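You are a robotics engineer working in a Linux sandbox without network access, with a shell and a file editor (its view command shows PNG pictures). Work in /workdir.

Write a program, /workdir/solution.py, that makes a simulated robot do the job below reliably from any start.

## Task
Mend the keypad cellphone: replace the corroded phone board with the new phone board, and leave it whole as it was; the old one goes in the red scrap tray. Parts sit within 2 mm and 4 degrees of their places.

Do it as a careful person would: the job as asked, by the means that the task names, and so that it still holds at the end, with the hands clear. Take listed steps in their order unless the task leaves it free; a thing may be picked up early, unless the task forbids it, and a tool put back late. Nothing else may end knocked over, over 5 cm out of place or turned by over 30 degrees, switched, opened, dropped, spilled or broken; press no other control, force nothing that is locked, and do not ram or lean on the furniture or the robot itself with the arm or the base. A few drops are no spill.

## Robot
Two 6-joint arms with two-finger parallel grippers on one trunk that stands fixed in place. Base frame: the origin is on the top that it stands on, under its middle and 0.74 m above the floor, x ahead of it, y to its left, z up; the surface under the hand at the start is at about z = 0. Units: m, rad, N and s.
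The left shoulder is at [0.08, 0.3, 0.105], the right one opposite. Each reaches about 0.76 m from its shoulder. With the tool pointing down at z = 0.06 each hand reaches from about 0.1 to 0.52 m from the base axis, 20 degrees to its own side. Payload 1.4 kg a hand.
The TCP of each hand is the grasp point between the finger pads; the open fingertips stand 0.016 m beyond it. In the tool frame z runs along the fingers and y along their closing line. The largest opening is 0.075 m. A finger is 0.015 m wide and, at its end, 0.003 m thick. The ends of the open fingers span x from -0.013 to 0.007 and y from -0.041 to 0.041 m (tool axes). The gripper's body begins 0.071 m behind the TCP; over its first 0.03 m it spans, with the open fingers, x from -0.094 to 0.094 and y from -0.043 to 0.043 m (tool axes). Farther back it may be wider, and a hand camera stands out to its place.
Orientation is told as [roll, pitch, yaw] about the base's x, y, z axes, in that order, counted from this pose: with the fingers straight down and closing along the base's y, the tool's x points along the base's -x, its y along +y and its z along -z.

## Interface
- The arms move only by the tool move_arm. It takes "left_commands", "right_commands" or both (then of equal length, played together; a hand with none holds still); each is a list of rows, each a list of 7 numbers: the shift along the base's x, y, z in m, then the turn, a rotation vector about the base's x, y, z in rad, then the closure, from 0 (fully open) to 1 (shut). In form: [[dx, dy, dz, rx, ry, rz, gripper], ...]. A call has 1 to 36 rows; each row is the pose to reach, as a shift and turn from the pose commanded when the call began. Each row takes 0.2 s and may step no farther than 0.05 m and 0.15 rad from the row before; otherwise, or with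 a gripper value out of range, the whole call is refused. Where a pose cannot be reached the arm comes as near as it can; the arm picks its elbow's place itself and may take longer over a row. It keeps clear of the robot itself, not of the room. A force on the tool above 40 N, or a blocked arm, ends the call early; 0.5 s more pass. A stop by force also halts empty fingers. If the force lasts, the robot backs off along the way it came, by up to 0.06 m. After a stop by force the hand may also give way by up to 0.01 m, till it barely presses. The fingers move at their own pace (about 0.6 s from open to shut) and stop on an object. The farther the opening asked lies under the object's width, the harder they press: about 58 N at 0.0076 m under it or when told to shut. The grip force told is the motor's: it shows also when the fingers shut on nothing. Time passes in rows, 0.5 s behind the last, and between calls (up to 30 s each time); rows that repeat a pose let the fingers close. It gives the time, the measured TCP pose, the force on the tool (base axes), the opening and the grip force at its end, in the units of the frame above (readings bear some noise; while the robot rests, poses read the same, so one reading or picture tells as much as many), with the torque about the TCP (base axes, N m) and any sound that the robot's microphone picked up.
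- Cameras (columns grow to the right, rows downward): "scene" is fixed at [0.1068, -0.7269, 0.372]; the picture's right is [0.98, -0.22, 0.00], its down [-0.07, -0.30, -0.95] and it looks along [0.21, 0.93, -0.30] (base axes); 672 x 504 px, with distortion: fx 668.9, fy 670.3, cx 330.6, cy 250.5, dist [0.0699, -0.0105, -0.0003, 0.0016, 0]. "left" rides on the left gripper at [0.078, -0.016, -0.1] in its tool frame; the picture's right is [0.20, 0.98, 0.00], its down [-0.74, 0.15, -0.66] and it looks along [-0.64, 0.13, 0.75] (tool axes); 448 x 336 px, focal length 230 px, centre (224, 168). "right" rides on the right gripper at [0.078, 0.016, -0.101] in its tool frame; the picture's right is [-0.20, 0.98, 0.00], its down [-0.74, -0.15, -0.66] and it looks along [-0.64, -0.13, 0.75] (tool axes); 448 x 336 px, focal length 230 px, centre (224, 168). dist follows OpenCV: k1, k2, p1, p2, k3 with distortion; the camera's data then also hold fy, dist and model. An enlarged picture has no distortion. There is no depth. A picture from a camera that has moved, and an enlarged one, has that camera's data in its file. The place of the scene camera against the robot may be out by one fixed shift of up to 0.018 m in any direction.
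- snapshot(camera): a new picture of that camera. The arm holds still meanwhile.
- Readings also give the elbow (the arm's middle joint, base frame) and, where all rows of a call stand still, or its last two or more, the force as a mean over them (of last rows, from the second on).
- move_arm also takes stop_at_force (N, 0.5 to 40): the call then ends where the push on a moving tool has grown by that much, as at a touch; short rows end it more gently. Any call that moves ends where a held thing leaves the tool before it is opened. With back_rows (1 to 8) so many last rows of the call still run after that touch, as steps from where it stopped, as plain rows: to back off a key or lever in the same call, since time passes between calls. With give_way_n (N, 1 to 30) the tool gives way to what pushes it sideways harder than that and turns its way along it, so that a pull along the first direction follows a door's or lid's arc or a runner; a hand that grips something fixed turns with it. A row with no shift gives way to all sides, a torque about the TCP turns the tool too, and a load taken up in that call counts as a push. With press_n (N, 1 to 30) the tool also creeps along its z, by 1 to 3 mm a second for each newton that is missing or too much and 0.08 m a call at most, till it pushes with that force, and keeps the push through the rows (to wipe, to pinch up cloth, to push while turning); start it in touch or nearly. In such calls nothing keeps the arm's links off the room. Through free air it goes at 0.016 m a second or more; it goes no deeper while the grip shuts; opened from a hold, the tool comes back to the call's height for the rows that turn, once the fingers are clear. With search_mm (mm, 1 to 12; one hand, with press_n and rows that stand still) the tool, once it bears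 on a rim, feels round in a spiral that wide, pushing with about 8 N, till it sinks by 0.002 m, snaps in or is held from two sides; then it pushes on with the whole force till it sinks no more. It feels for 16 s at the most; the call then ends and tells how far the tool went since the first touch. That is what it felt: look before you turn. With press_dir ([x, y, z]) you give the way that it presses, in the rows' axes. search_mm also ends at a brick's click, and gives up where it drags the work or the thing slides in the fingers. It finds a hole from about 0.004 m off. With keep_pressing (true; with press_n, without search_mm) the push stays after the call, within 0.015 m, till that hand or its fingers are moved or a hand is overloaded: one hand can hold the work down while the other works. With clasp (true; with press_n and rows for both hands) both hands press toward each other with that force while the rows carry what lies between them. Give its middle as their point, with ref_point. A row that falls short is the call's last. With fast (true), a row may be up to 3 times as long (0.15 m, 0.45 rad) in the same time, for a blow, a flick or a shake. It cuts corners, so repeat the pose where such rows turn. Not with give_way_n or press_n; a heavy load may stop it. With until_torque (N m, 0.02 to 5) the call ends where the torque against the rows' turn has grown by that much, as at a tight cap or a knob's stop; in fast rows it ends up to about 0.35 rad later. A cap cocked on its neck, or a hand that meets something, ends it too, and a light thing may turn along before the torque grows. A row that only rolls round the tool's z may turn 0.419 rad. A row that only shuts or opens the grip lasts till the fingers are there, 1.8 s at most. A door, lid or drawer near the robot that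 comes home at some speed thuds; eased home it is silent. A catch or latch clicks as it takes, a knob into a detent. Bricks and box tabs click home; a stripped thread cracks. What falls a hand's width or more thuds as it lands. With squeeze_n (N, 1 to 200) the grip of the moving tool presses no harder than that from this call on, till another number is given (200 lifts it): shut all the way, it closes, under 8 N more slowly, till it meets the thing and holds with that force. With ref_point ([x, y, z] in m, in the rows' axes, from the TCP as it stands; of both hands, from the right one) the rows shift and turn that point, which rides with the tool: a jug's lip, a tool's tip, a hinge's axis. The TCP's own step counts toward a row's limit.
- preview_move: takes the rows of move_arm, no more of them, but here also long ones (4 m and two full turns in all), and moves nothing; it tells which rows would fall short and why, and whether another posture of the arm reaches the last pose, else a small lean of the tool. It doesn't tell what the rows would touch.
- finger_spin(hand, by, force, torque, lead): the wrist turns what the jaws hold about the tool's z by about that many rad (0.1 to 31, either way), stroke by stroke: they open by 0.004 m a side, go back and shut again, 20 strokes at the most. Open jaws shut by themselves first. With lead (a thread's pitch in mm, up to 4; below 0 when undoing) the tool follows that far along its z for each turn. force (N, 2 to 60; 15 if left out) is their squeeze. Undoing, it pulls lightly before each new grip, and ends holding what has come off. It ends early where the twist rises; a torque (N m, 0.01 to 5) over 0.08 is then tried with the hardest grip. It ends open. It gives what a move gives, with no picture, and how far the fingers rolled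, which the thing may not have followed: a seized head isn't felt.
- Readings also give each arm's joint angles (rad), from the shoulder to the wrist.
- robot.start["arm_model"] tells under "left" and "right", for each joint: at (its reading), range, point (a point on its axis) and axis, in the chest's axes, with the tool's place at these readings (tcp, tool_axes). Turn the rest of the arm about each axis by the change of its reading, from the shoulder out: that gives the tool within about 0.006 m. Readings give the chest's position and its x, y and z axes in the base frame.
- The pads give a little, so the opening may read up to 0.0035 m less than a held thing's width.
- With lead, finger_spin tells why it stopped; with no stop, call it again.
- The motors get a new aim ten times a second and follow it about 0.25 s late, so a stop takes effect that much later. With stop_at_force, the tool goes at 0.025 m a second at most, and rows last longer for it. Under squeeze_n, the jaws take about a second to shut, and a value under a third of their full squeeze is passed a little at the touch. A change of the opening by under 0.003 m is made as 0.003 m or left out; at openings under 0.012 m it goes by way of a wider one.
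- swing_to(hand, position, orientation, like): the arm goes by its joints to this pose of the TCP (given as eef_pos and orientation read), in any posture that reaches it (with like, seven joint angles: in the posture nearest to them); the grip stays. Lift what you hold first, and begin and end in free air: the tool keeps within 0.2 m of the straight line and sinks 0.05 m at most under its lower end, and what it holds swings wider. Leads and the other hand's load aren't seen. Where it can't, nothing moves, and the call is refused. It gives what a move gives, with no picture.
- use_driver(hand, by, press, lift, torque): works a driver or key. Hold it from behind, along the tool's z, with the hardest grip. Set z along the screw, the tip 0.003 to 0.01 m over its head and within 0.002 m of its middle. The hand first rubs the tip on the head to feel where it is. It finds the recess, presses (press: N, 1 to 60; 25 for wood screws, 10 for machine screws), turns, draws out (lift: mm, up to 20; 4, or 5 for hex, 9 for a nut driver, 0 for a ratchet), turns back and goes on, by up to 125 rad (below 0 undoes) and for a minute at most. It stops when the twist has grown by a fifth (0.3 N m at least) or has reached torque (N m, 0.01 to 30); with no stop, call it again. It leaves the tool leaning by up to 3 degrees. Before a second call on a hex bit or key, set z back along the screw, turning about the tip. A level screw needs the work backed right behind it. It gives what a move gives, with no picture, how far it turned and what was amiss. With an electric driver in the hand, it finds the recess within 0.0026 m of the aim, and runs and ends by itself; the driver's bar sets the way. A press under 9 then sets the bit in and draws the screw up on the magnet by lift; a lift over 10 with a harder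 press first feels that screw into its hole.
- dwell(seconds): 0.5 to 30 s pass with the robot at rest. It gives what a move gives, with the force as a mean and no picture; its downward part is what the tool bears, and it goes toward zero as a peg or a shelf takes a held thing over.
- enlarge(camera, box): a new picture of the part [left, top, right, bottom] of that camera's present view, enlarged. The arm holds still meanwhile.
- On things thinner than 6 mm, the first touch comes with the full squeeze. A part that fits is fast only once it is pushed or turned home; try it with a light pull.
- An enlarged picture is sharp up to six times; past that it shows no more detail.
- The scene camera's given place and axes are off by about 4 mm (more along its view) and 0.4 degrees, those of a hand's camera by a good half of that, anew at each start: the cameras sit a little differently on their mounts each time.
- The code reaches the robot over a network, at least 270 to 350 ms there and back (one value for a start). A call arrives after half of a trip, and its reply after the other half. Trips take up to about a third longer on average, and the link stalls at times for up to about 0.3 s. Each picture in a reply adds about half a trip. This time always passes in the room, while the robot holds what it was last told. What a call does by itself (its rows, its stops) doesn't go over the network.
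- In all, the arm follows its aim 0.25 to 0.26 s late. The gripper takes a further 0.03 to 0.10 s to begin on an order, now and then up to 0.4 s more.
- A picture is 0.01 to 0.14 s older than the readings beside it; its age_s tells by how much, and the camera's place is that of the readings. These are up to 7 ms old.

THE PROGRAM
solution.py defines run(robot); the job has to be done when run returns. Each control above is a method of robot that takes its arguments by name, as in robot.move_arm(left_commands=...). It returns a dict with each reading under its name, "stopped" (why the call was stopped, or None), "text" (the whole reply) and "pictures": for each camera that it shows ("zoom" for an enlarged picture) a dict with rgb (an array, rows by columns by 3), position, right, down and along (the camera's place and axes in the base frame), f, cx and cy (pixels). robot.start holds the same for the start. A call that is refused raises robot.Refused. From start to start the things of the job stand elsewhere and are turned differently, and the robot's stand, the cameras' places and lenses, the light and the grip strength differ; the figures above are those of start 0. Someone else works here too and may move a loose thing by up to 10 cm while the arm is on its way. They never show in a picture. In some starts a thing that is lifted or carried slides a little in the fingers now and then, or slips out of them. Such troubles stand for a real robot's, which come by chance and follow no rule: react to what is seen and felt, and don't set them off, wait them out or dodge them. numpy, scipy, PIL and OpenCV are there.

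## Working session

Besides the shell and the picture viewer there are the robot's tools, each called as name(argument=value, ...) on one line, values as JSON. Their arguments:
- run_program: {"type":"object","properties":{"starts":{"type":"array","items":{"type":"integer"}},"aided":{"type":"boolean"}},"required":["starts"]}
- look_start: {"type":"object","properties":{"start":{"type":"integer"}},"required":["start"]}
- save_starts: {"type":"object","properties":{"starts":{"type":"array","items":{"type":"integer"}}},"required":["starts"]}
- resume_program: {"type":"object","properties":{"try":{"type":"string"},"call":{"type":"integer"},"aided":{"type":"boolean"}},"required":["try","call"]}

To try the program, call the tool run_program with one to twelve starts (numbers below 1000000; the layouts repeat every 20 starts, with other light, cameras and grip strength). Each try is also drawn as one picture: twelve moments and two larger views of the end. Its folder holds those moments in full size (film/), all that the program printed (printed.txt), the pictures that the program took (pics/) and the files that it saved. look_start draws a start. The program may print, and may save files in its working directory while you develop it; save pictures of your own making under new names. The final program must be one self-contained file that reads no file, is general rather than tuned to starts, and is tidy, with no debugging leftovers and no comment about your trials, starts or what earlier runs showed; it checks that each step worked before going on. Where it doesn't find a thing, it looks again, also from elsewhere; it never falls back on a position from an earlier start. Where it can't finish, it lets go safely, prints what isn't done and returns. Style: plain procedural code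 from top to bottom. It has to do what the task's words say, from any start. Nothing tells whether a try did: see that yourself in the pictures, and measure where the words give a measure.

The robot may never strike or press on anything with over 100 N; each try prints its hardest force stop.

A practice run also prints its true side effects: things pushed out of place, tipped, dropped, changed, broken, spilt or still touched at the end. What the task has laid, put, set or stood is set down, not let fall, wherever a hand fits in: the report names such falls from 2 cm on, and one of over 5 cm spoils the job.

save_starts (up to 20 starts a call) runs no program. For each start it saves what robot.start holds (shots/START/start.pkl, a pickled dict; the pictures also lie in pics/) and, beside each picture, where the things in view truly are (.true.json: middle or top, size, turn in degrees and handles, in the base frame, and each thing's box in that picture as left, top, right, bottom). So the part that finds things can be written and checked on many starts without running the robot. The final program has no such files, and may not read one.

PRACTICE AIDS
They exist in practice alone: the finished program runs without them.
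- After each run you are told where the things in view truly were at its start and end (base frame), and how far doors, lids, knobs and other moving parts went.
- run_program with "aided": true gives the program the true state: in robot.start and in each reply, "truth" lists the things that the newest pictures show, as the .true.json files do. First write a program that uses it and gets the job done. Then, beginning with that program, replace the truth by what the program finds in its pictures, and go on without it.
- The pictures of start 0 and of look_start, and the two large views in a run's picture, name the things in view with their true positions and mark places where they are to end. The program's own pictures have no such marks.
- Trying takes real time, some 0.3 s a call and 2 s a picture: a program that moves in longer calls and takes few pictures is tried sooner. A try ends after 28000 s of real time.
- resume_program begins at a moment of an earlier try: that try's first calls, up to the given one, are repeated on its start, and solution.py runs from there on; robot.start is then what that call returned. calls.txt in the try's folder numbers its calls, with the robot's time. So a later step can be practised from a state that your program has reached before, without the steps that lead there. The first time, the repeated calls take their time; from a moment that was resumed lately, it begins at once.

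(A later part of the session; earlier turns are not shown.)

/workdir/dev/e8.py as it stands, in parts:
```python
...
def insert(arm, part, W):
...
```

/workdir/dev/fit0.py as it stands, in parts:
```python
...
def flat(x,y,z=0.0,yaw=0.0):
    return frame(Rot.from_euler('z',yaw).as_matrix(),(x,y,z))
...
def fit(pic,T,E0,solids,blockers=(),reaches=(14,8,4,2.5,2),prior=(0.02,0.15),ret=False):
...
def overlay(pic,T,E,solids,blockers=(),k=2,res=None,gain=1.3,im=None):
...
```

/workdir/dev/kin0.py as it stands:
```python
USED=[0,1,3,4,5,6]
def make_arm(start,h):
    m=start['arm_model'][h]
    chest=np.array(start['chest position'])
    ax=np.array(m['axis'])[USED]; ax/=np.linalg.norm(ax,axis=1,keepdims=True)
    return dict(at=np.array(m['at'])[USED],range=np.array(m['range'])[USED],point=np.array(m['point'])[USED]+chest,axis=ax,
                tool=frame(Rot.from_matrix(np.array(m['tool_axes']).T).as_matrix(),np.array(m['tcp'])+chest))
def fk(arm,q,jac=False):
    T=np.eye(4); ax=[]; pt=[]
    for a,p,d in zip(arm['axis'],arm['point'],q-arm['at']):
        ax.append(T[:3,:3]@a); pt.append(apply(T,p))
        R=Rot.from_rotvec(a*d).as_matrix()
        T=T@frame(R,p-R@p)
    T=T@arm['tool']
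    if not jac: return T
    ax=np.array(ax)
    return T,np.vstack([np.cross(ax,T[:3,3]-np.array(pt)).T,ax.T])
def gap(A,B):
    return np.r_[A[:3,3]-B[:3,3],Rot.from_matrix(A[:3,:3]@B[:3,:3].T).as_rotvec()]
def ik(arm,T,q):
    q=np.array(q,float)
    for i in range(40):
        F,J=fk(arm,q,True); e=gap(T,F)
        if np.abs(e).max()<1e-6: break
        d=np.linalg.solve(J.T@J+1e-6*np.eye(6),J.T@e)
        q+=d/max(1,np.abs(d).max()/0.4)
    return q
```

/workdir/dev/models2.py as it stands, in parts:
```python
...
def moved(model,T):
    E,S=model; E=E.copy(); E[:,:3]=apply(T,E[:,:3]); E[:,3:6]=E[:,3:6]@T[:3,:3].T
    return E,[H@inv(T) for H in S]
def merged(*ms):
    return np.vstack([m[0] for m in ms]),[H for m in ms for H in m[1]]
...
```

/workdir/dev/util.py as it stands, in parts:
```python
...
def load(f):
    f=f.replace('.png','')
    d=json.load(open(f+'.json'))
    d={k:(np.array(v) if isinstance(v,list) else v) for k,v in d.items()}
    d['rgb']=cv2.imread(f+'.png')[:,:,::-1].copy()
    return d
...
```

```bash
cd /workdir; grep -v "^      " runs/012_start18/printed.txt | cut -c1-210 | sed 's/ kick.*//' | head -220
```

```text
mount 0.8529411764705882 [-0.9715 -1.3809  1.666 ]
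   look rig+cover 0.73 365 0.32 dW [  1.3  -0.6   0.   -0.    0.  -18.2] [0.1 0.1 0.2 3.8 2.4 1.2] tilt [0.0417 0.0337 0.    ] rise 0.0025
   settle 2 [ 0.5 -0.7 -0.3  3.7 -6.4 -0.8]
   look rig+cover 0.72 306 0.35 dW [ 0.8 -0.3  0.  -0.   0.   1.1] [0.1 0.1 0.2 3.  1.9 1. ] tilt [0.0277 0.0343 0.    ] rise -0.0003
   settle 12 [ -0.2   0.1   0.3  12.  -12.3  -2.6]
   look rig+cover 0.68 269 0.32 dW [ 0.4  0.5  0.  -0.   0.   1.1] [0.1 0.1 0.2 3.1 4.2 1. ] tilt [0.0126 0.0243 0.    ] rise 0.0001
   settle 12 [-0.1 -0.3 -0.2 28.2 -9.1  0.4]
at grip t 49.9 p [-0.3  0.1  0.2] r [ -9. -28.   0.] F [-0.1  0.3  0.6] w 0.0681 0.0 lead [ 0.  0. -0.  0. -0. -0.]
gripped t 52.4 p [-0.4 -0.3  0.2] r [-11. -28.   2.] F [0.2 0.1 0. ] w 0.0533 56.5 lead [ 0. -0.  0. -2.  1. -2.]
pull t 53.5 p [-1.3 -0.9  0.8] r [-14. -27.   2.] F [-3.8  2.4 -8.5] w 0.0533 57.0 lead [  1. -25. -33.  35.   1.   1.]
pull t 54.5 p [-1.4 -0.9  1.2] r [-14. -25.   2.] F [ -5.6   4.5 -12.9] w 0.0533 57.0 lead [  1. -30. -49.  54.  -1.   1.]
   !! 55.6 None ['heard: pop']
pull t 55.6 p [-1.  -0.5 13.1] r [-17. -23.   2.] F [-0.1  0.9 -3.2] w 0.0533 57.0 lead [  1. -31. -24.  27.  -0.   1.]
   in hand 0.7 126 [ 1.4 -0.1 -0.1  5.2 22.9 -7.5] [0.2 0.1 0.2 9.5 2.8 2.3]
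   look rig+board+battery 0.75 117 0.34 dW [ 0.4 -0.5  0.  -0.   0.  -0.7] [0.2 0.3 0.9 8.1 8.8 4.1] tilt [0.0319 0.0275 0.    ] rise 0.0012
   settle 3 [-0.4  0.7 -1.8 -0.3  6.3  1.2]
laid t 71.4 p [-1.9 -2.7  0.9] r [-10.   9.  -1.] F [3.6 0.6 6.8] w 0.0533 56.9 lead [ -2.  17.  20. -44.   1.   0.]
   look rig+board+battery 0.75 725 0.38 dW [-0.  -0.5 -0.  -0.   0.  -2.6] [0.1 0.1 0.2 3.5 1.9 0.9] tilt [0.016 0.028 0.   ] rise -0.0008
   settle 1 [ 0.1 -0.8 -0.   5.8 -3.9 -2. ]
   look rig+board+battery 0.78 704 0.43 dW [ 1.1 -0.1  0.  -0.   0.   1.2] [0.1 0.1 0.1 3.  1.7 0.9] tilt [0.0097 0.0272 0.    ] rise -0.0013
   settle 7 [  0.1  -0.1  -0.1  10.1 -13.8  -0.5]
   look rig+board+battery 0.75 646 0.42 dW [ 0.1  0.4  0.  -0.   0.   0.3] [0.1 0.1 0.1 3.3 1.6 0.9] tilt [0.0159 0.0275 0.    ] rise -0.0016
   settle 1 [-0.  -0.2  0.4  5.  -8.4  1.7]
at grip t 100.9 p [-0.2  0.  -0.4] r [-8. -5. -1.] F [ 0.6  0.3 -0.1] w 0.0481 0.0 lead [ 0.  0. -1.  1. -1.  1.]
gripped t 104.1 p [-0.2  0.  -0.3] r [-8. -5. -1.] F [-0.2  0.5  1. ] w 0.0333 17.0 lead [ 0.  0. -1.  1. -1.  1.]
pull t 105.2 p [-0.   0.4  3.5] r [-8. -5. -1.] F [-0.8  1.4 -4.6] w 0.0333 17.1 lead [  0. -25. -20.  25.   0.   0.]
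pull t 106.3 p [-0.1  0.7  9.2] r [-10.  -3.  -1.] F [-0.7  0.  -4.5] w 0.0333 16.9 lead [  1. -29. -16.  22.  -0.   1.]
   in hand 0.69 105 [ 0.1 -0.1  0.6 14.7 37.   7.7] [ 0.3  0.2  0.4 13.   6.4  7.3]
   look rig+board 0.83 364 0.36 dW [-1.1 -0.7 -0.  -0.   0.   1.7] [0.1 0.1 0.2 3.7 2.1 1.4] tilt [0.0104 0.037  0.    ] rise -0.0019
   settle 1 [-0.2 -1.3  0.2  0.5 -8.3 -2.7]
laid t 118.0 p [-2.6 -2.2 -0.4] r [-15.  13.   3.] F [ 1.7 -2.4  8.3] w 0.0333 16.9 lead [  4.  10.  24. -48.   7.   3.]
   look rig+board 0.78 695 0.39 dW [-0.9 -0.  -0.  -0.   0.  -1.7] [0.1 0.1 0.2 4.3 2.  1.1] tilt [0.0112 0.0292 0.    ] rise -0.0004
   settle 1 [-0.6 -0.1 -0.5  6.7  1.2 -1.7]
   look rig+board 0.73 627 0.4 dW [ 1.8 -0.2  0.  -0.   0.  -2.6] [0.1 0.1 0.1 3.8 1.6 1. ] tilt [0.0139 0.0323 0.    ] rise -0.0008
   settle 8 [ -0.2  -0.2  -0.    8.6 -12.2  -0.9]
   look rig+board 0.71 606 0.39 dW [-0.1  0.7  0.  -0.   0.   0.8] [0.1 0.1 0.1 3.7 1.5 0.9] tilt [0.0152 0.03   0.    ] rise -0.0006
   settle 1 [ 0.4 -0.2 -0.2  8.7 -7.6 -0.2]
at grip t 148.0 p [-0.2 -0.4  0.2] r [-7. -9.  1.] F [-0.1  0.2 -0.3] w 0.0525 0.0 lead [-0.  1. -2.  1. -1. -1.]
gripped t 150.8 p [-0.5 -0.4  0.3] r [-7. -9.  1.] F [ 0.3 -0.3 -0.4] w 0.0372 27.4 lead [ 0.  2. -2.  1. -1. -0.]
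pull t 151.9 p [-0.8 -0.7  2.3] r [-11.  -7.   0.] F [-1.   0.4 -5. ] w 0.0372 28.1 lead [  0. -28. -24.  27.   1.   1.]
pull t 152.9 p [-0.8 -0.4  8.3] r [-13.  -5.   0.] F [ 0.   0.1 -3.4] w 0.0372 27.6 lead [  1. -31. -19.  23.   0.   1.]
pull t 154.0 p [-1.3 -0.8 12.8] r [-16.  -4.   2.] F [ 0.3 -0.6 -4.3] w 0.0372 28.3 lead [  2. -33. -23.  26.   1.  -0.]
   in hand 0.81 268 [-0.6  0.   0.2  1.2 10.4  3.2] [0.3 0.1 0.3 6.4 3.3 2. ]
   look rig 0.68 164 0.39 dW [-0.8 -0.  -0.  -0.   0.   3.6] [0.2 0.2 0.4 6.3 3.8 2.6] tilt [0.0309 0.0285 0.    ] rise 0.0013
   settle 1 [-1.2  1.1  0.3  3.4  1.7 -2. ]
laid t 166.2 p [2.1 1.6 5.2] r [ 48. -47.  -8.] F [-4.4  6.4  1.2] w 0.0372 28.5 lead [ -1.  39. -23.  13.  -3.   2.]
{'new phone board': {'name': 'new phone board', 'centre': [0.304, 0.243, 0.007], 'size': [0.114, 0.045, 0.013], 'yaw': 60.0, 'tilt': 0, 'foot_top_z': [0.0, 0.013]}, 'blue back cover': {'name': 'blue back cover'
   look board 0.88 411 0.27 dW [ -1.9  -1.5  -0.   -0.    0.  -20.8] [0.2 0.1 0.3 5.8 3.1 1.4] tilt [0.0071 0.0059 0.    ] rise -0.0006
   settle 5 [-0.3  0.2 -0.6  0.9  5.3 -3.6]
   look board 0.87 406 0.33 dW [-0.4  0.6  0.  -0.   0.  -2.1] [0.1 0.  0.2 3.6 1.9 1. ] tilt [0.004  0.0046 0.    ] rise -0.0004
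   settle 3 [ 0.  -0.2  0.3 -2.3 -3.5  0.3]
   look board 0.88 396 0.33 dW [-0.3  0.4 -0.  -0.   0.  -1.1] [0.1 0.  0.1 3.5 1.6 1. ] tilt [0.0036 0.0037 0.    ] rise -0.0007
   settle 3 [ 0.4 -0.2 -0.1  1.3 -5.8  2.3]
at grip t 203.9 p [0.  0.4 0.1] r [ 4.  4. -2.] F [-0.5 -0.4 -1.2] w 0.0502 0.0 lead [ 1.  1. -2. -1.  1.  4.]
gripped t 206.8 p [0.1 0.4 0.1] r [ 3.  4. -2.] F [ 0.  -0.7  0.8] w 0.0372 25.5 lead [ 1.  1. -2. -0.  1.  4.]
pull t 207.9 p [-0.2  0.4  5.1] r [ 4.  4. -0.] F [ 0.  -0.3 -4. ] w 0.0372 25.8 lead [ -1. -24. -19.  21.  -0.  -3.]
pull t 209.0 p [ 0.2  0.1 10.8] r [ 2.  4. -0.] F [ 0.9  0.  -4.9] w 0.0372 26.5 lead [  1. -24. -20.  25.   0.  -1.]
   in hand 0.84 272 [ -0.   -0.4   0.3 -14.3  -2.7  -2.3] [0.3 0.1 0.3 6.6 3.3 2.1]
   look rig 0.74 189 0.31 dW [-1.8 -0.7 -0.  -0.   0.  -1.5] [ 0.2  0.2  1.1  7.5 12.1  2.8] tilt [0.0489 0.039  0.    ] rise 0.0007
err [ -0.3   0.7  37.9 -16.6  59.1   5.1]
   settle 5 [ 0.   0.5 -0.5 -8.  11.4  0.3]
   in hand 0.79 256 [-0.4 -0.4  0.7 -9.8  2.5  0. ] [0.3 0.1 0.3 6.6 3.1 2. ]
   look rig 0.59 186 0.39 dW [ 2.2  1.   0.  -0.   0.  -5.4] [0.1 0.1 0.3 6.4 2.3 1.8] tilt [0.048  0.0415 0.    ] rise 0.001
err [-2.2 -1.  14.6 13.2 13.8  6.7]
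   settle 12 [ 0.   0.  -0.2 -8.6  6.1  0.7]
   in hand 0.81 266 [-0.1 -0.2  0.3 -3.4  0.7  0.3] [0.3 0.1 0.3 6.8 3.1 2. ]
   look rig 0.58 199 0.43 dW [-0.2  0.1 -0.  -0.   0.  -0.2] [0.1 0.1 0.3 6.6 2.4 1.8] tilt [0.051  0.0352 0.    ] rise 0.0008
err [ 0.6  0.2  8.2 19.4  6.5 -0.9]
   settle 12 [  0.2   0.1  -0.3 -11.   19.6  -0.3]
   in hand 0.85 274 [  0.   -0.4   0.1 -15.4   0.3  -4.2] [0.3 0.1 0.3 6.6 3.2 2.1]
   look rig 0.58 212 0.44 dW [ 0.2  0.2  0.   0.   0.  -4.6] [0.1 0.1 0.3 6.8 2.3 1.7] tilt [0.0579 0.0227 0.    ] rise -0.0
err [-0.  -0.3  6.7 21.4 10.9 -1.1]
   settle 5 [ -0.   -0.2   0.2 -11.4  21.7  -0.1]
down 0.006 [-0.2  0.   5.8 21.4 11.9 -1.1] [ 0.5 -0.2 -0.1]
   settle 5 [ -0.2  -0.1  -0.2 -14.4  21.7  -1.1]
down 0.0045000000000000005 [-0.1  0.1  4.7 21.4 14.9 -0.1] [-0.2 -0.2 -0.4]
   settle 5 [ -0.4  -0.2   0.1 -14.5  16.7  -1.8]
down 0.003000000000000001 [-0.2  0.4  2.9 16.4 14.9  0.9] [-0.8 -0.5 -0.6]
   settle 5 [  0.1  -0.3   0.2 -16.6  12.8   0.4]
down 0.0015000000000000013 [-0.4 -0.1  1.3 12.3 16.9 -1.1] [-0.2  0.2 -0.9]
   settle 5 [ -0.1  -0.3  -1.  -16.6  12.8   0.4]
down 1.734723475976807e-18 [-0.4  0.1  1.  12.3 16.9 -1.1] [-0.5  0.1  0.5]
   in hand 0.85 277 [ -0.2  -0.3   0.4 -11.    3.3  -1.4] [0.3 0.1 0.3 6.4 3.2 1.9]
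   look rig 0.63 271 0.34 dW [-0.1 -0.2 -0.  -0.  -0.  10.6] [0.1 0.1 0.2 5.3 1.9 1.3] tilt [0.0216 0.0324 0.    ] rise 0.0004
err [ 0.1 -0.2  2.7 -9.5 -6.8 -8.2]
push 0.004 [ 0.9  0.1  1.8 -4.2 -3.7 -1.2] [ 4.4 -2.1  7.6]
push 0.01 [ 1.   0.1  1.2  1.9 -1.7 -1.3] [ 4.8 -3.5 12.2]
push 0.016 [ 0.6  0.1  0.5  8.8 -1.7 -1.2] [ 3.6 -2.8 16.1]
   in hand 0.88 287 [  0.2  -0.3  -0.2 -22.5   9.5  -0.9] [0.3 0.1 0.3 6.3 3.1 2. ]
   look rig 0.58 251 0.37 dW [ 0.8 -0.5  0.  -0.   0.   0.4] [0.1 0.1 0.2 5.8 2.  1.3] tilt [0.0166 0.0349 0.    ] rise 0.0017
err [ 0.4  0.6  1.3 -7.3  1.4 -0.9]
   look rig+board 0.71 651 0.45 dW [ 0.4  0.2  0.   0.   0.  -1.7] [0.1 0.1 0.2 3.7 1.8 0.9] tilt [0.0202 0.0213 0.    ] rise -0.0004
{'new phone board': {'name': 'new phone board', 'centre': [0.376, 0.08, 0.025], 'size': [0.114, 0.045, 0.013], 'yaw': -90.0, 'tilt': 0, 'foot_top_z': [0.018, 0.031]}, 'blue back cover': {'name': 'blue back cove
   look battery 0.88 216 0.24 dW [ -0.1   0.   -0.   15.2 -13.5 -10.2] [0.2 0.1 0.4 8.4 6.  2.5] tilt [0.0161 0.0119 0.    ] rise -0.0002
   settle 5 [-0.1  0.5 -1.2  3.  -3.2  1.7]
   look battery 0.86 211 0.33 dW [ 0.5 -0.5  0.  -0.   0.  -0.7] [0.1 0.  0.2 4.8 3.4 1.5] tilt [0.0103 0.0104 0.    ] rise -0.0005
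   settle 6 [-0.3 -0.  -0.3 -7.7 -5.9 -0.1]
   look battery 0.67 164 0.43 dW [-0.1  0.3 -0.  -0.   0.   3. ] [0.1 0.  0.2 5.4 4.1 1.6] tilt [0.011  0.0176 0.    ] rise -0.0004
   settle 0 [ -0.    0.1  -0.4 -13.  -10.7   3. ]
at grip t 341.8 p [0.1 0.  0.4] r [-11.  13.  -3.] F [ 1.  -0.8 -0.4] w 0.0484 0.0 lead [-1.  1.  1. -1. -4.  1.]
gripped t 345.7 p [ 0.2 -0.2  0.3] r [-13.  13.  -5.] F [ 0.9 -0.4  0.6] w 0.0333 17.3 lead [-1.  0.  1. -2. -3.  3.]
pull t 346.8 p [-0.2 -0.3  4.1] r [-13.  14.  -5.] F [-0.2  0.5 -3.8] w 0.0333 16.8 lead [  0. -25. -22.  27.  -1.   0.]
pull t 347.9 p [ 0.5  0.7 10.9] r [-11.  12.  -4.] F [ 0.3  0.9 -4.4] w 0.0333 17.1 lead [  1. -25. -18.  25.  -1.   0.]
   in hand 0.78 120 [-0.5 -0.1  1.  14.8 11.7  4.9] [ 0.3  0.2  0.4 11.5  5.9  6.1]
   look rig+board 0.68 305 0.32 dW [-1.8  3.9 -0.   0.   0.   2. ] [0.3 0.1 0.3 5.4 8.5 1.8] tilt [ 0.0445 -0.0222  0.    ] rise -0.0014
err [ 2.1 -4.4 38.8 55.8 28.  -0. ]
   settle 2 [ 0.7  0.3  0.3 -5.7  5.5  5.9]
   in hand 0.78 119 [-0.9 -0.1  1.6 14.1 22.9  3.7] [ 0.3  0.1  0.4 10.7  6.2  4.8]
   look rig+board 0.66 303 0.41 dW [ 0.8 -1.8  0.  -0.   0.  -0.4] [0.1 0.1 0.2 4.3 2.4 1.5] tilt [ 0.0423 -0.0141  0.    ] rise -0.0011
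err [-1.   1.  11.3 -3.2 19.9 -6.6]
   settle 12 [  0.1   0.1  -0.2 -24.8 -10.6   1.7]
   in hand 0.74 114 [-0.7  0.   1.5 23.7 11.4  9.9] [ 0.3  0.1  0.4 11.1  6.3  4.9]
   look rig+board 0.63 311 0.41 dW [ 0.8 -1.1  0.  -0.   0.  -2.4] [0.1 0.1 0.2 4.5 2.1 1.5] tilt [ 0.0397 -0.0114  0.    ] rise -0.0011
err [-0.5  1.1  5.8 -5.3 12.5  8.2]
   settle 12 [-0.3 -0.3  0.1 -7.9 -8.2  0.4]
   in hand 0.82 125 [-0.8 -0.1  1.7 14.8 15.1  5.2] [ 0.3  0.1  0.4 10.7  6.2  4.7]
   look rig+board 0.63 307 0.39 dW [ 0.   0.3 -0.  -0.   0.   1.7] [0.1 0.1 0.2 4.5 2.1 1.3] tilt [ 0.0362 -0.0083  0.    ] rise -0.0009
err [ -0.4  -0.2   4.9 -21.8  10.4  -6.4]
   settle 12 [ -0.    0.2  -0.4 -10.5 -20.5   0.2]
   in hand 0.78 119 [-1.  -0.2  1.8 13.6 17.8  4.2] [ 0.3  0.1  0.4 10.6  6.1  4.7]
   look rig+board 0.62 311 0.41 dW [ 0.1  0.1 -0.  -0.   0.   0.1] [0.1 0.1 0.2 4.5 2.2 1.3] tilt [ 0.0311 -0.0146  0.    ] rise -0.0011
err [  0.1  -0.1   5.2 -19.6   5.   -0.8]
   settle 5 [  0.1   0.2  -0.3  -9.4 -21.5   1.3]
down 0.0032 [  0.2  -0.1   3.4 -21.6   9.   -0.7] [-1.1  0.5  0.4]
   settle 5 [ -0.5  -0.4  -1.1 -10.4 -20.4   1.3]
down 0.0017000000000000001 [ -0.4   0.5   2.8 -20.7  10.1  -0.6] [-1.5 -0.3 -0.5]
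   settle 5 [ -0.8  -0.6  -2.5 -12.5 -27.4  -0.6]
down 0.0002000000000000001 [ -0.6   0.8   2.7 -27.6  12.1   1.4] [-1.4  0.7 -0.7]
   in hand 0.8 124 [-1.4 -0.3  2.2 15.4 40.5  5.9] [ 0.3  0.1  0.4 10.5  5.9  4.8]
   look rig+board 0.57 276 0.38 dW [-0.5  0.5 -0.   0.   0.   3.3] [0.1 0.1 0.2 4.7 2.1 1.4] tilt [ 0.0346 -0.0201  0.    ] rise -0.0006
err [ -0.6   0.2   3.5 -19.3  34.5  -0.6]
push 0.004 [-0.2  0.9  3.4  7.6  8.4 -0.8] [ 6.2 -5.7  5.9]
push 0.01 [-0.3  0.7  2.9 11.6  5.4 -0.8] [ 5.5 -7.   7. ]
push 0.016 [-0.2  0.7  2.5 16.5 -0.7 -0.7] [ 5.1 -5.4  9. ]
   in hand 0.8 124 [-2.2 -0.4  2.9 13.1 75.6  6.2] [0.4 0.1 0.4 9.8 5.7 4.6]
   look rig+board 0.63 299 0.39 dW [ 0.1  0.6 -0.  -0.   0.  -1.1] [0.1 0.1 0.1 4.6 1.8 1.4] tilt [ 0.0405 -0.0141  0.    ] rise -0.0008
err [-1.2  0.   2.9 12.9 42.7  0.7]
   look rig+board+battery 0.72 777 0.43 dW [-0.8 -0.5 -0.  -0.   0.   0.9] [0.1 0.1 0.2 3.3 1.9 0.9] tilt [0.0254 0.0116 0.    ] rise -0.0008
{'new phone board': {'name': 'new phone board', 'centre': [0.376, 0.08, 0.025], 'size': [0.114, 0.045, 0.013], 'yaw': -90.0, 'tilt': 0, 'foot_top_z': [0.018, 0.031]}, 'white battery': {'name': 'white battery', 
   look cover 0.86 189 0.21 dW [ 0.2 -0.4 -0.  10.3 -8.9  8.6] [ 0.2  0.2  0.4 13.2  4.7  1.9] tilt [-0.0007  0.0106  0.    ] rise 0.0005
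   settle 2 [ 0.4 -0.2  0.2  3.3 -3.5 -3.1]
   look cover 1.0 219 0.25 dW [ 0.5 -0.4 -0.  -0.   0.  -3.9] [0.1 0.1 0.2 7.5 2.5 1.4] tilt [0.005  0.0109 0.    ] rise 0.0008
   settle 12 [ -0.2   0.2   0.    0.  -13.1  -2. ]
   look cover 0.96 211 0.31 dW [ 0.   0.1  0.  -0.   0.   0.4] [0.1 0.1 0.2 7.  2.3 1.4] tilt [0.0077 0.01   0.    ] rise 0.0007
   settle 0 [ -0.1   0.3   0.1  -2.8 -12.9  -1.6]
at grip t 481.6 p [ 0.2 -0.2 -0.1] r [-5. 12.  2.] F [ 1.1  0.7 -0.3] w 0.0681 0.0 lead [-0. -2.  2. -2. -0. -3.]
gripped t 484.6 p [ 0.2 -0.2 -0.1] r [-5. 12.  2.] F [ 0.4  0.1 -0.7] w 0.0533 56.5 lead [-0. -2.  2. -2. -0. -3.]
pull t 485.8 p [-0.7 -1.3  2.5] r [-8. 17.  2.] F [ 0.8  0.  -4.4] w 0.0533 57.1 lead [ -1. -27. -25.  26.  -1.  -1.]
pull t 486.8 p [ 0.3 -0.2  9.5] r [-5. 14.  2.] F [-0.6 -0.4 -3.8] w 0.0533 57.5 lead [ -1. -27. -21.  26.  -1.  -1.]
   in hand 0.8 141 [ -0.   -0.2   0.4   3.1 -12.8  -5.9] [0.1 0.1 0.2 9.5 3.  2.3]
   look rig+board+battery 0.83 118 0.43 dW [-2.9 -0.8 -0.  -0.   0.   3.6] [ 0.2  0.4  1.  10.5 10.8  5.1] tilt [0.0538 0.039  0.    ] rise -0.0006
err [ 5.4 -0.9 36.3 -7.2 44.5 -7.4]
   settle 3 [  0.6  -0.3   0.9 -18.4   1.6   3.4]
   in hand 0.66 118 [-0.1  0.1 -0.2  3.6 -2.7  0.4] [ 0.2  0.2  0.3 14.6  5.8  1.9]
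   look rig+board+battery 0.94 102 0.31 dW [ 2.3  0.1  0.  -0.   0.  -2.2] [ 0.2  0.2  0.9  9.1 10.2  3.9] tilt [0.0483 0.0315 0.    ] rise -0.0001
err [-2.4 -0.4  9.8  5.2 20.   4.9]
   settle 12 [ -0.1   0.4  -0.1 -18.    1.4   3. ]
   in hand 0.64 116 [-0.1  0.1 -0.3  5.5 -1.4  0.6] [ 0.2  0.2  0.4 15.9  5.5  1.9]
   look rig+board+battery 0.76 102 0.35 dW [ 0.2 -0.7  0.  -0.   0.  -4.1] [0.2 0.2 0.5 8.  5.9 3.5] tilt [0.0396 0.0256 0.    ] rise 0.0004
err [0.4 0.9 6.2 3.3 8.8 1.3]
   settle 5 [  0.    0.1   0.3 -12.8  -3.5  -0.2]
   in hand 0.65 117 [-0.1  0.  -0.1 -0.4 -2.2  0.5] [ 0.2  0.2  0.3 14.8  5.3  1.8]
   look rig+board+battery 0.93 103 0.32 dW [ 1.1 -0.2  0.  -0.   0.   0.2] [0.1 0.2 0.5 8.2 5.8 3.1] tilt [0.0371 0.023  0.    ] rise 0.0009
err [-0.9  0.1  4.9 -8.8  8.4  0. ]
   settle 1 [-0.1 -0.2 -0.2 -4.6 -9.7 -1.6]
   in hand 0.64 114 [-0.1  0.1 -0.1  2.9 -2.4 -0.1] [ 0.2  0.2  0.3 14.7  5.5  1.8]
   look rig+board+battery 0.9 103 0.32 dW [-0.2  0.7 -0.  -0.   0.   1.7] [0.1 0.2 0.8 8.4 9.8 2.6] tilt [0.0419 0.0225 0.    ] rise 0.0007
err [-0.1 -0.5  4.4 -3.4  8.  -0.3]
   settle 5 [ 0.   0.2 -0.2 -8.  -2.3 -0.6]
   in hand 0.63 113 [-0.1  0.  -0.2 -0.9 -1.1  0.7] [ 0.2  0.2  0.3 16.   5.5  1.9]
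   look rig+board+battery 0.88 99 0.31 dW [ 0.1 -0.3  0.  -0.   0.  -2.1] [0.1 0.2 0.5 8.3 5.6 3.4] tilt [0.0379 0.0208 0.    ] rise 0.0008
err [ 0.1  0.3  4.8 -6.9  5.   3.6]
   settle 5 [-0.5  0.5 -1.  -5.1 -5.   1.6]
down 0.003 [ 0.5  0.5  4.  -5.1  5.  -1.4] [-1.8  1.7 -0.7]
   settle 5 [  0.3   0.1  -0.9 -13.2 -11.8  -0.1]
down 0.0015 [  0.1  -0.3   2.4 -12.   13.    0.7] [-0.5  0.5  0.6]
   settle 5 [  0.4  -0.   -2.2 -18.2  -8.7  -0.3]
down 0.0 [-0.  -0.4  2.2 -9.  18.   0.7] [ 1.1 -0.8  1.1]
   in hand 0.69 124 [-0.  -0.   0.1 -9.1 -5.3  0. ] [ 0.2  0.1  0.2 12.   3.5  1.8]
   look rig+board+battery 0.88 98 0.32 dW [ 0.3 -0.4  0.  -0.   0.   0.6] [0.1 0.2 0.5 8.1 5.4 2.7] tilt [0.0377 0.0225 0.    ] rise 0.001
err [ -0.3  -0.2   2.7 -18.7  14.6  -0.5]
push 0.004 [-0.1  0.   3.4  1.3 -1.4 -0.7] [ 6.3 -4.8  5.4]
push 0.01 [-0.   0.1  2.9  8.3 -5.4 -0.7] [ 6.9 -5.1  7.9]
push 0.016 [ -0.3   0.2   2.9  15.3 -10.4  -0.7] [ 5.2 -5.4 10.2]
   in hand 0.64 115 [-0.1  0.  -0.1 -3.1  0.4  0.3] [ 0.2  0.2  0.3 14.7  5.4  1.8]
   look rig+board+battery 0.84 91 0.25 dW [ 0.3  1.1  0.   0.  -0.  -1.8] [0.1 0.2 0.5 9.5 6.  3.9] tilt [0.0439 0.0102 0.    ] rise 0.0013
err [-0.6 -0.6  3.1 35.  -6.1  1.1]
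   look rig+board+battery+cover 0.74 329 0.35 dW [-1.8 -1.5 -0.  -0.   0.   4.4] [0.1 0.1 0.2 3.3 2.3 1. ] tilt [0.0186 0.026  0.    ] rise -0.001
{'new phone board': {'name': 'new phone board', 'centre': [0.376, 0.08, 0.025], 'size': [0.114, 0.045, 0.013], 'yaw': -90.0, 'tilt': 0, 'foot_top_z': [0.018, 0.031]}, 'blue back cover': {'name': 'blue back cove
```

View /workdir/runs/012_start18/film.png

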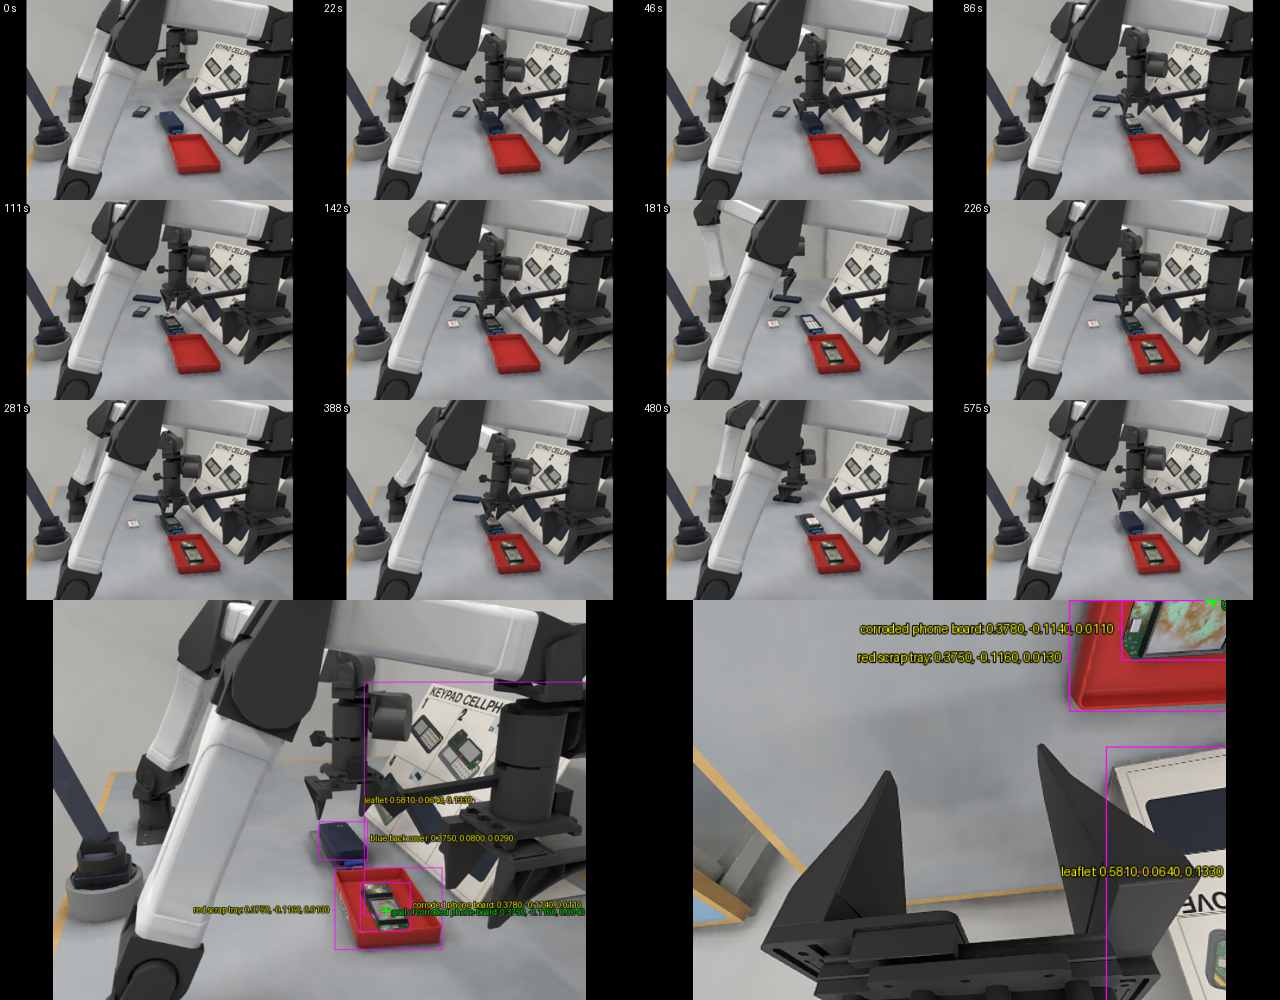

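```bash
cd /workdir; cat > dev/views.py <<'E'
import sys,glob,pickle,json,numpy as np,cv2
sys.path.insert(0,'/workdir/dev')
from util import load
G={}
exec(''.join(open('/workdir/dev/'+f).read() for f in('fit0.py','kin0.py','models2.py','motion1.py')),G)
globals().update(G)
def views(run):
    L=pickle.load(open(f'/workdir/runs/{run}/log.pkl','rb'))
    pics=[(f,load(f)) for f in sorted(glob.glob(f'/workdir/runs/{run}/pics/*_zoom.png'))]
    pics=[p for p in pics if p[1]['rgb'].shape[1]<600]
    out=[];k=-1
    for l in L:
        if l[0]=='pic': k+=1; cur=l
        if l[0]=='fit': out.append(dict(file=pics[k][0][-12:-9],p=pics[k][1],name=l[1],T=l[2],bl=l[3],held=l[4],read=cur[1],mount=cur[2],width=cur[3],run=run))
    return out
SEAT=dict(rig=np.eye(4),cover=flat(0,0,.021),battery=flat(.014,0,.024),board=flat(0,0,.018))
def build(name,d):
    n=name.split('+')
    if n[0]!='rig': return G[n[0]](d)
    return merged(*[moved(G[k](d),SEAT[k]) for k in n])
def sheet(vs,fn,d=D,nc=3,size=(600,450)):
    ims={}
    for v in vs:
        E,S=build(v['name'],d)
        r=fit(v['p'],v['T'],E,S,v['bl'],reaches=(2,),ret=True,prior=(1e-5,1e-4))
        key=v['run'][:3]+'/'+v['file']
        ims[key]=overlay(v['p'],v['T'],E,S,v['bl'],res=r,im=ims.get(key),gain=1.5)
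    for k,im in ims.items(): cv2.putText(im,k,(5,25),0,.9,(0,255,255),2)
    ims=[cv2.resize(i,size,interpolation=cv2.INTER_AREA) for i in ims.values()]
    while len(ims)%nc: ims.append(ims[0]*0)
    cv2.imwrite(fn,np.vstack([np.hstack(ims[i:i+nc]) for i in range(0,len(ims),nc)]))
if __name__=='__main__':
    vs=views(sys.argv[1])
    if len(sys.argv)==2: print([(v['file'],v['name']) for v in vs])
    else: sheet([v for v in vs if v['file'] in sys.argv[2:]],'/workdir/pics/a.png',nc=2,size=(896,672))
E
python dev/views.py 012_start18
```

```text
[('003', 'rig+cover'), ('008', 'rig+cover'), ('025', 'rig+cover'), ('048', 'cover'), ('048', 'rig+board+battery'), ('061', 'rig+board+battery'), ('065', 'rig+board+battery'), ('076', 'rig+board+battery'), ('083', 'battery'), ('083', 'rig+board'), ('094', 'rig+board'), ('097', 'rig+board'), ('109', 'rig+board'), ('117', 'board'), ('117', 'rig'), ('129', 'board'), ('137', 'board'), ('142', 'board'), ('154', 'board'), ('154', 'rig'), ('162', 'board'), ('162', 'rig'), ('176', 'board'), ('176', 'rig'), ('191', 'board'), ('191', 'rig'), ('219', 'board'), ('219', 'rig'), ('223', 'board'), ('223', 'rig'), ('229', 'rig+board'), ('232', 'battery'), ('239', 'battery'), ('248', 'battery'), ('256', 'battery'), ('256', 'rig+board'), ('260', 'battery'), ('260', 'rig+board'), ('274', 'battery'), ('274', 'rig+board'), ('288', 'battery'), ('288', 'rig+board'), ('302', 'battery'), ('302', 'rig+board'), ('319', 'battery'), ('319', 'rig+board'), ('323', 'battery'), ('323', 'rig+board'), ('328', 'rig+board+battery'), ('332', 'cover'), ('336', 'cover'), ('351', 'cover'), ('358', 'cover'), ('358', 'rig+board+battery'), ('363', 'cover'), ('363', 'rig+board+battery'), ('377', 'cover'), ('377', 'rig+board+battery'), ('383', 'cover'), ('383', 'rig+board+battery'),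 ('385', 'cover'), ('385', 'rig+board+battery'), ('392', 'cover'), ('392', 'rig+board+battery'), ('409', 'cover'), ('409', 'rig+board+battery'), ('413', 'cover'), ('413', 'rig+board+battery'), ('418', 'rig+board+battery+cover')]
```

```bash
cd /workdir; python dev/views.py 012_start18 154 191 302 392
```

```text
(no output)
```

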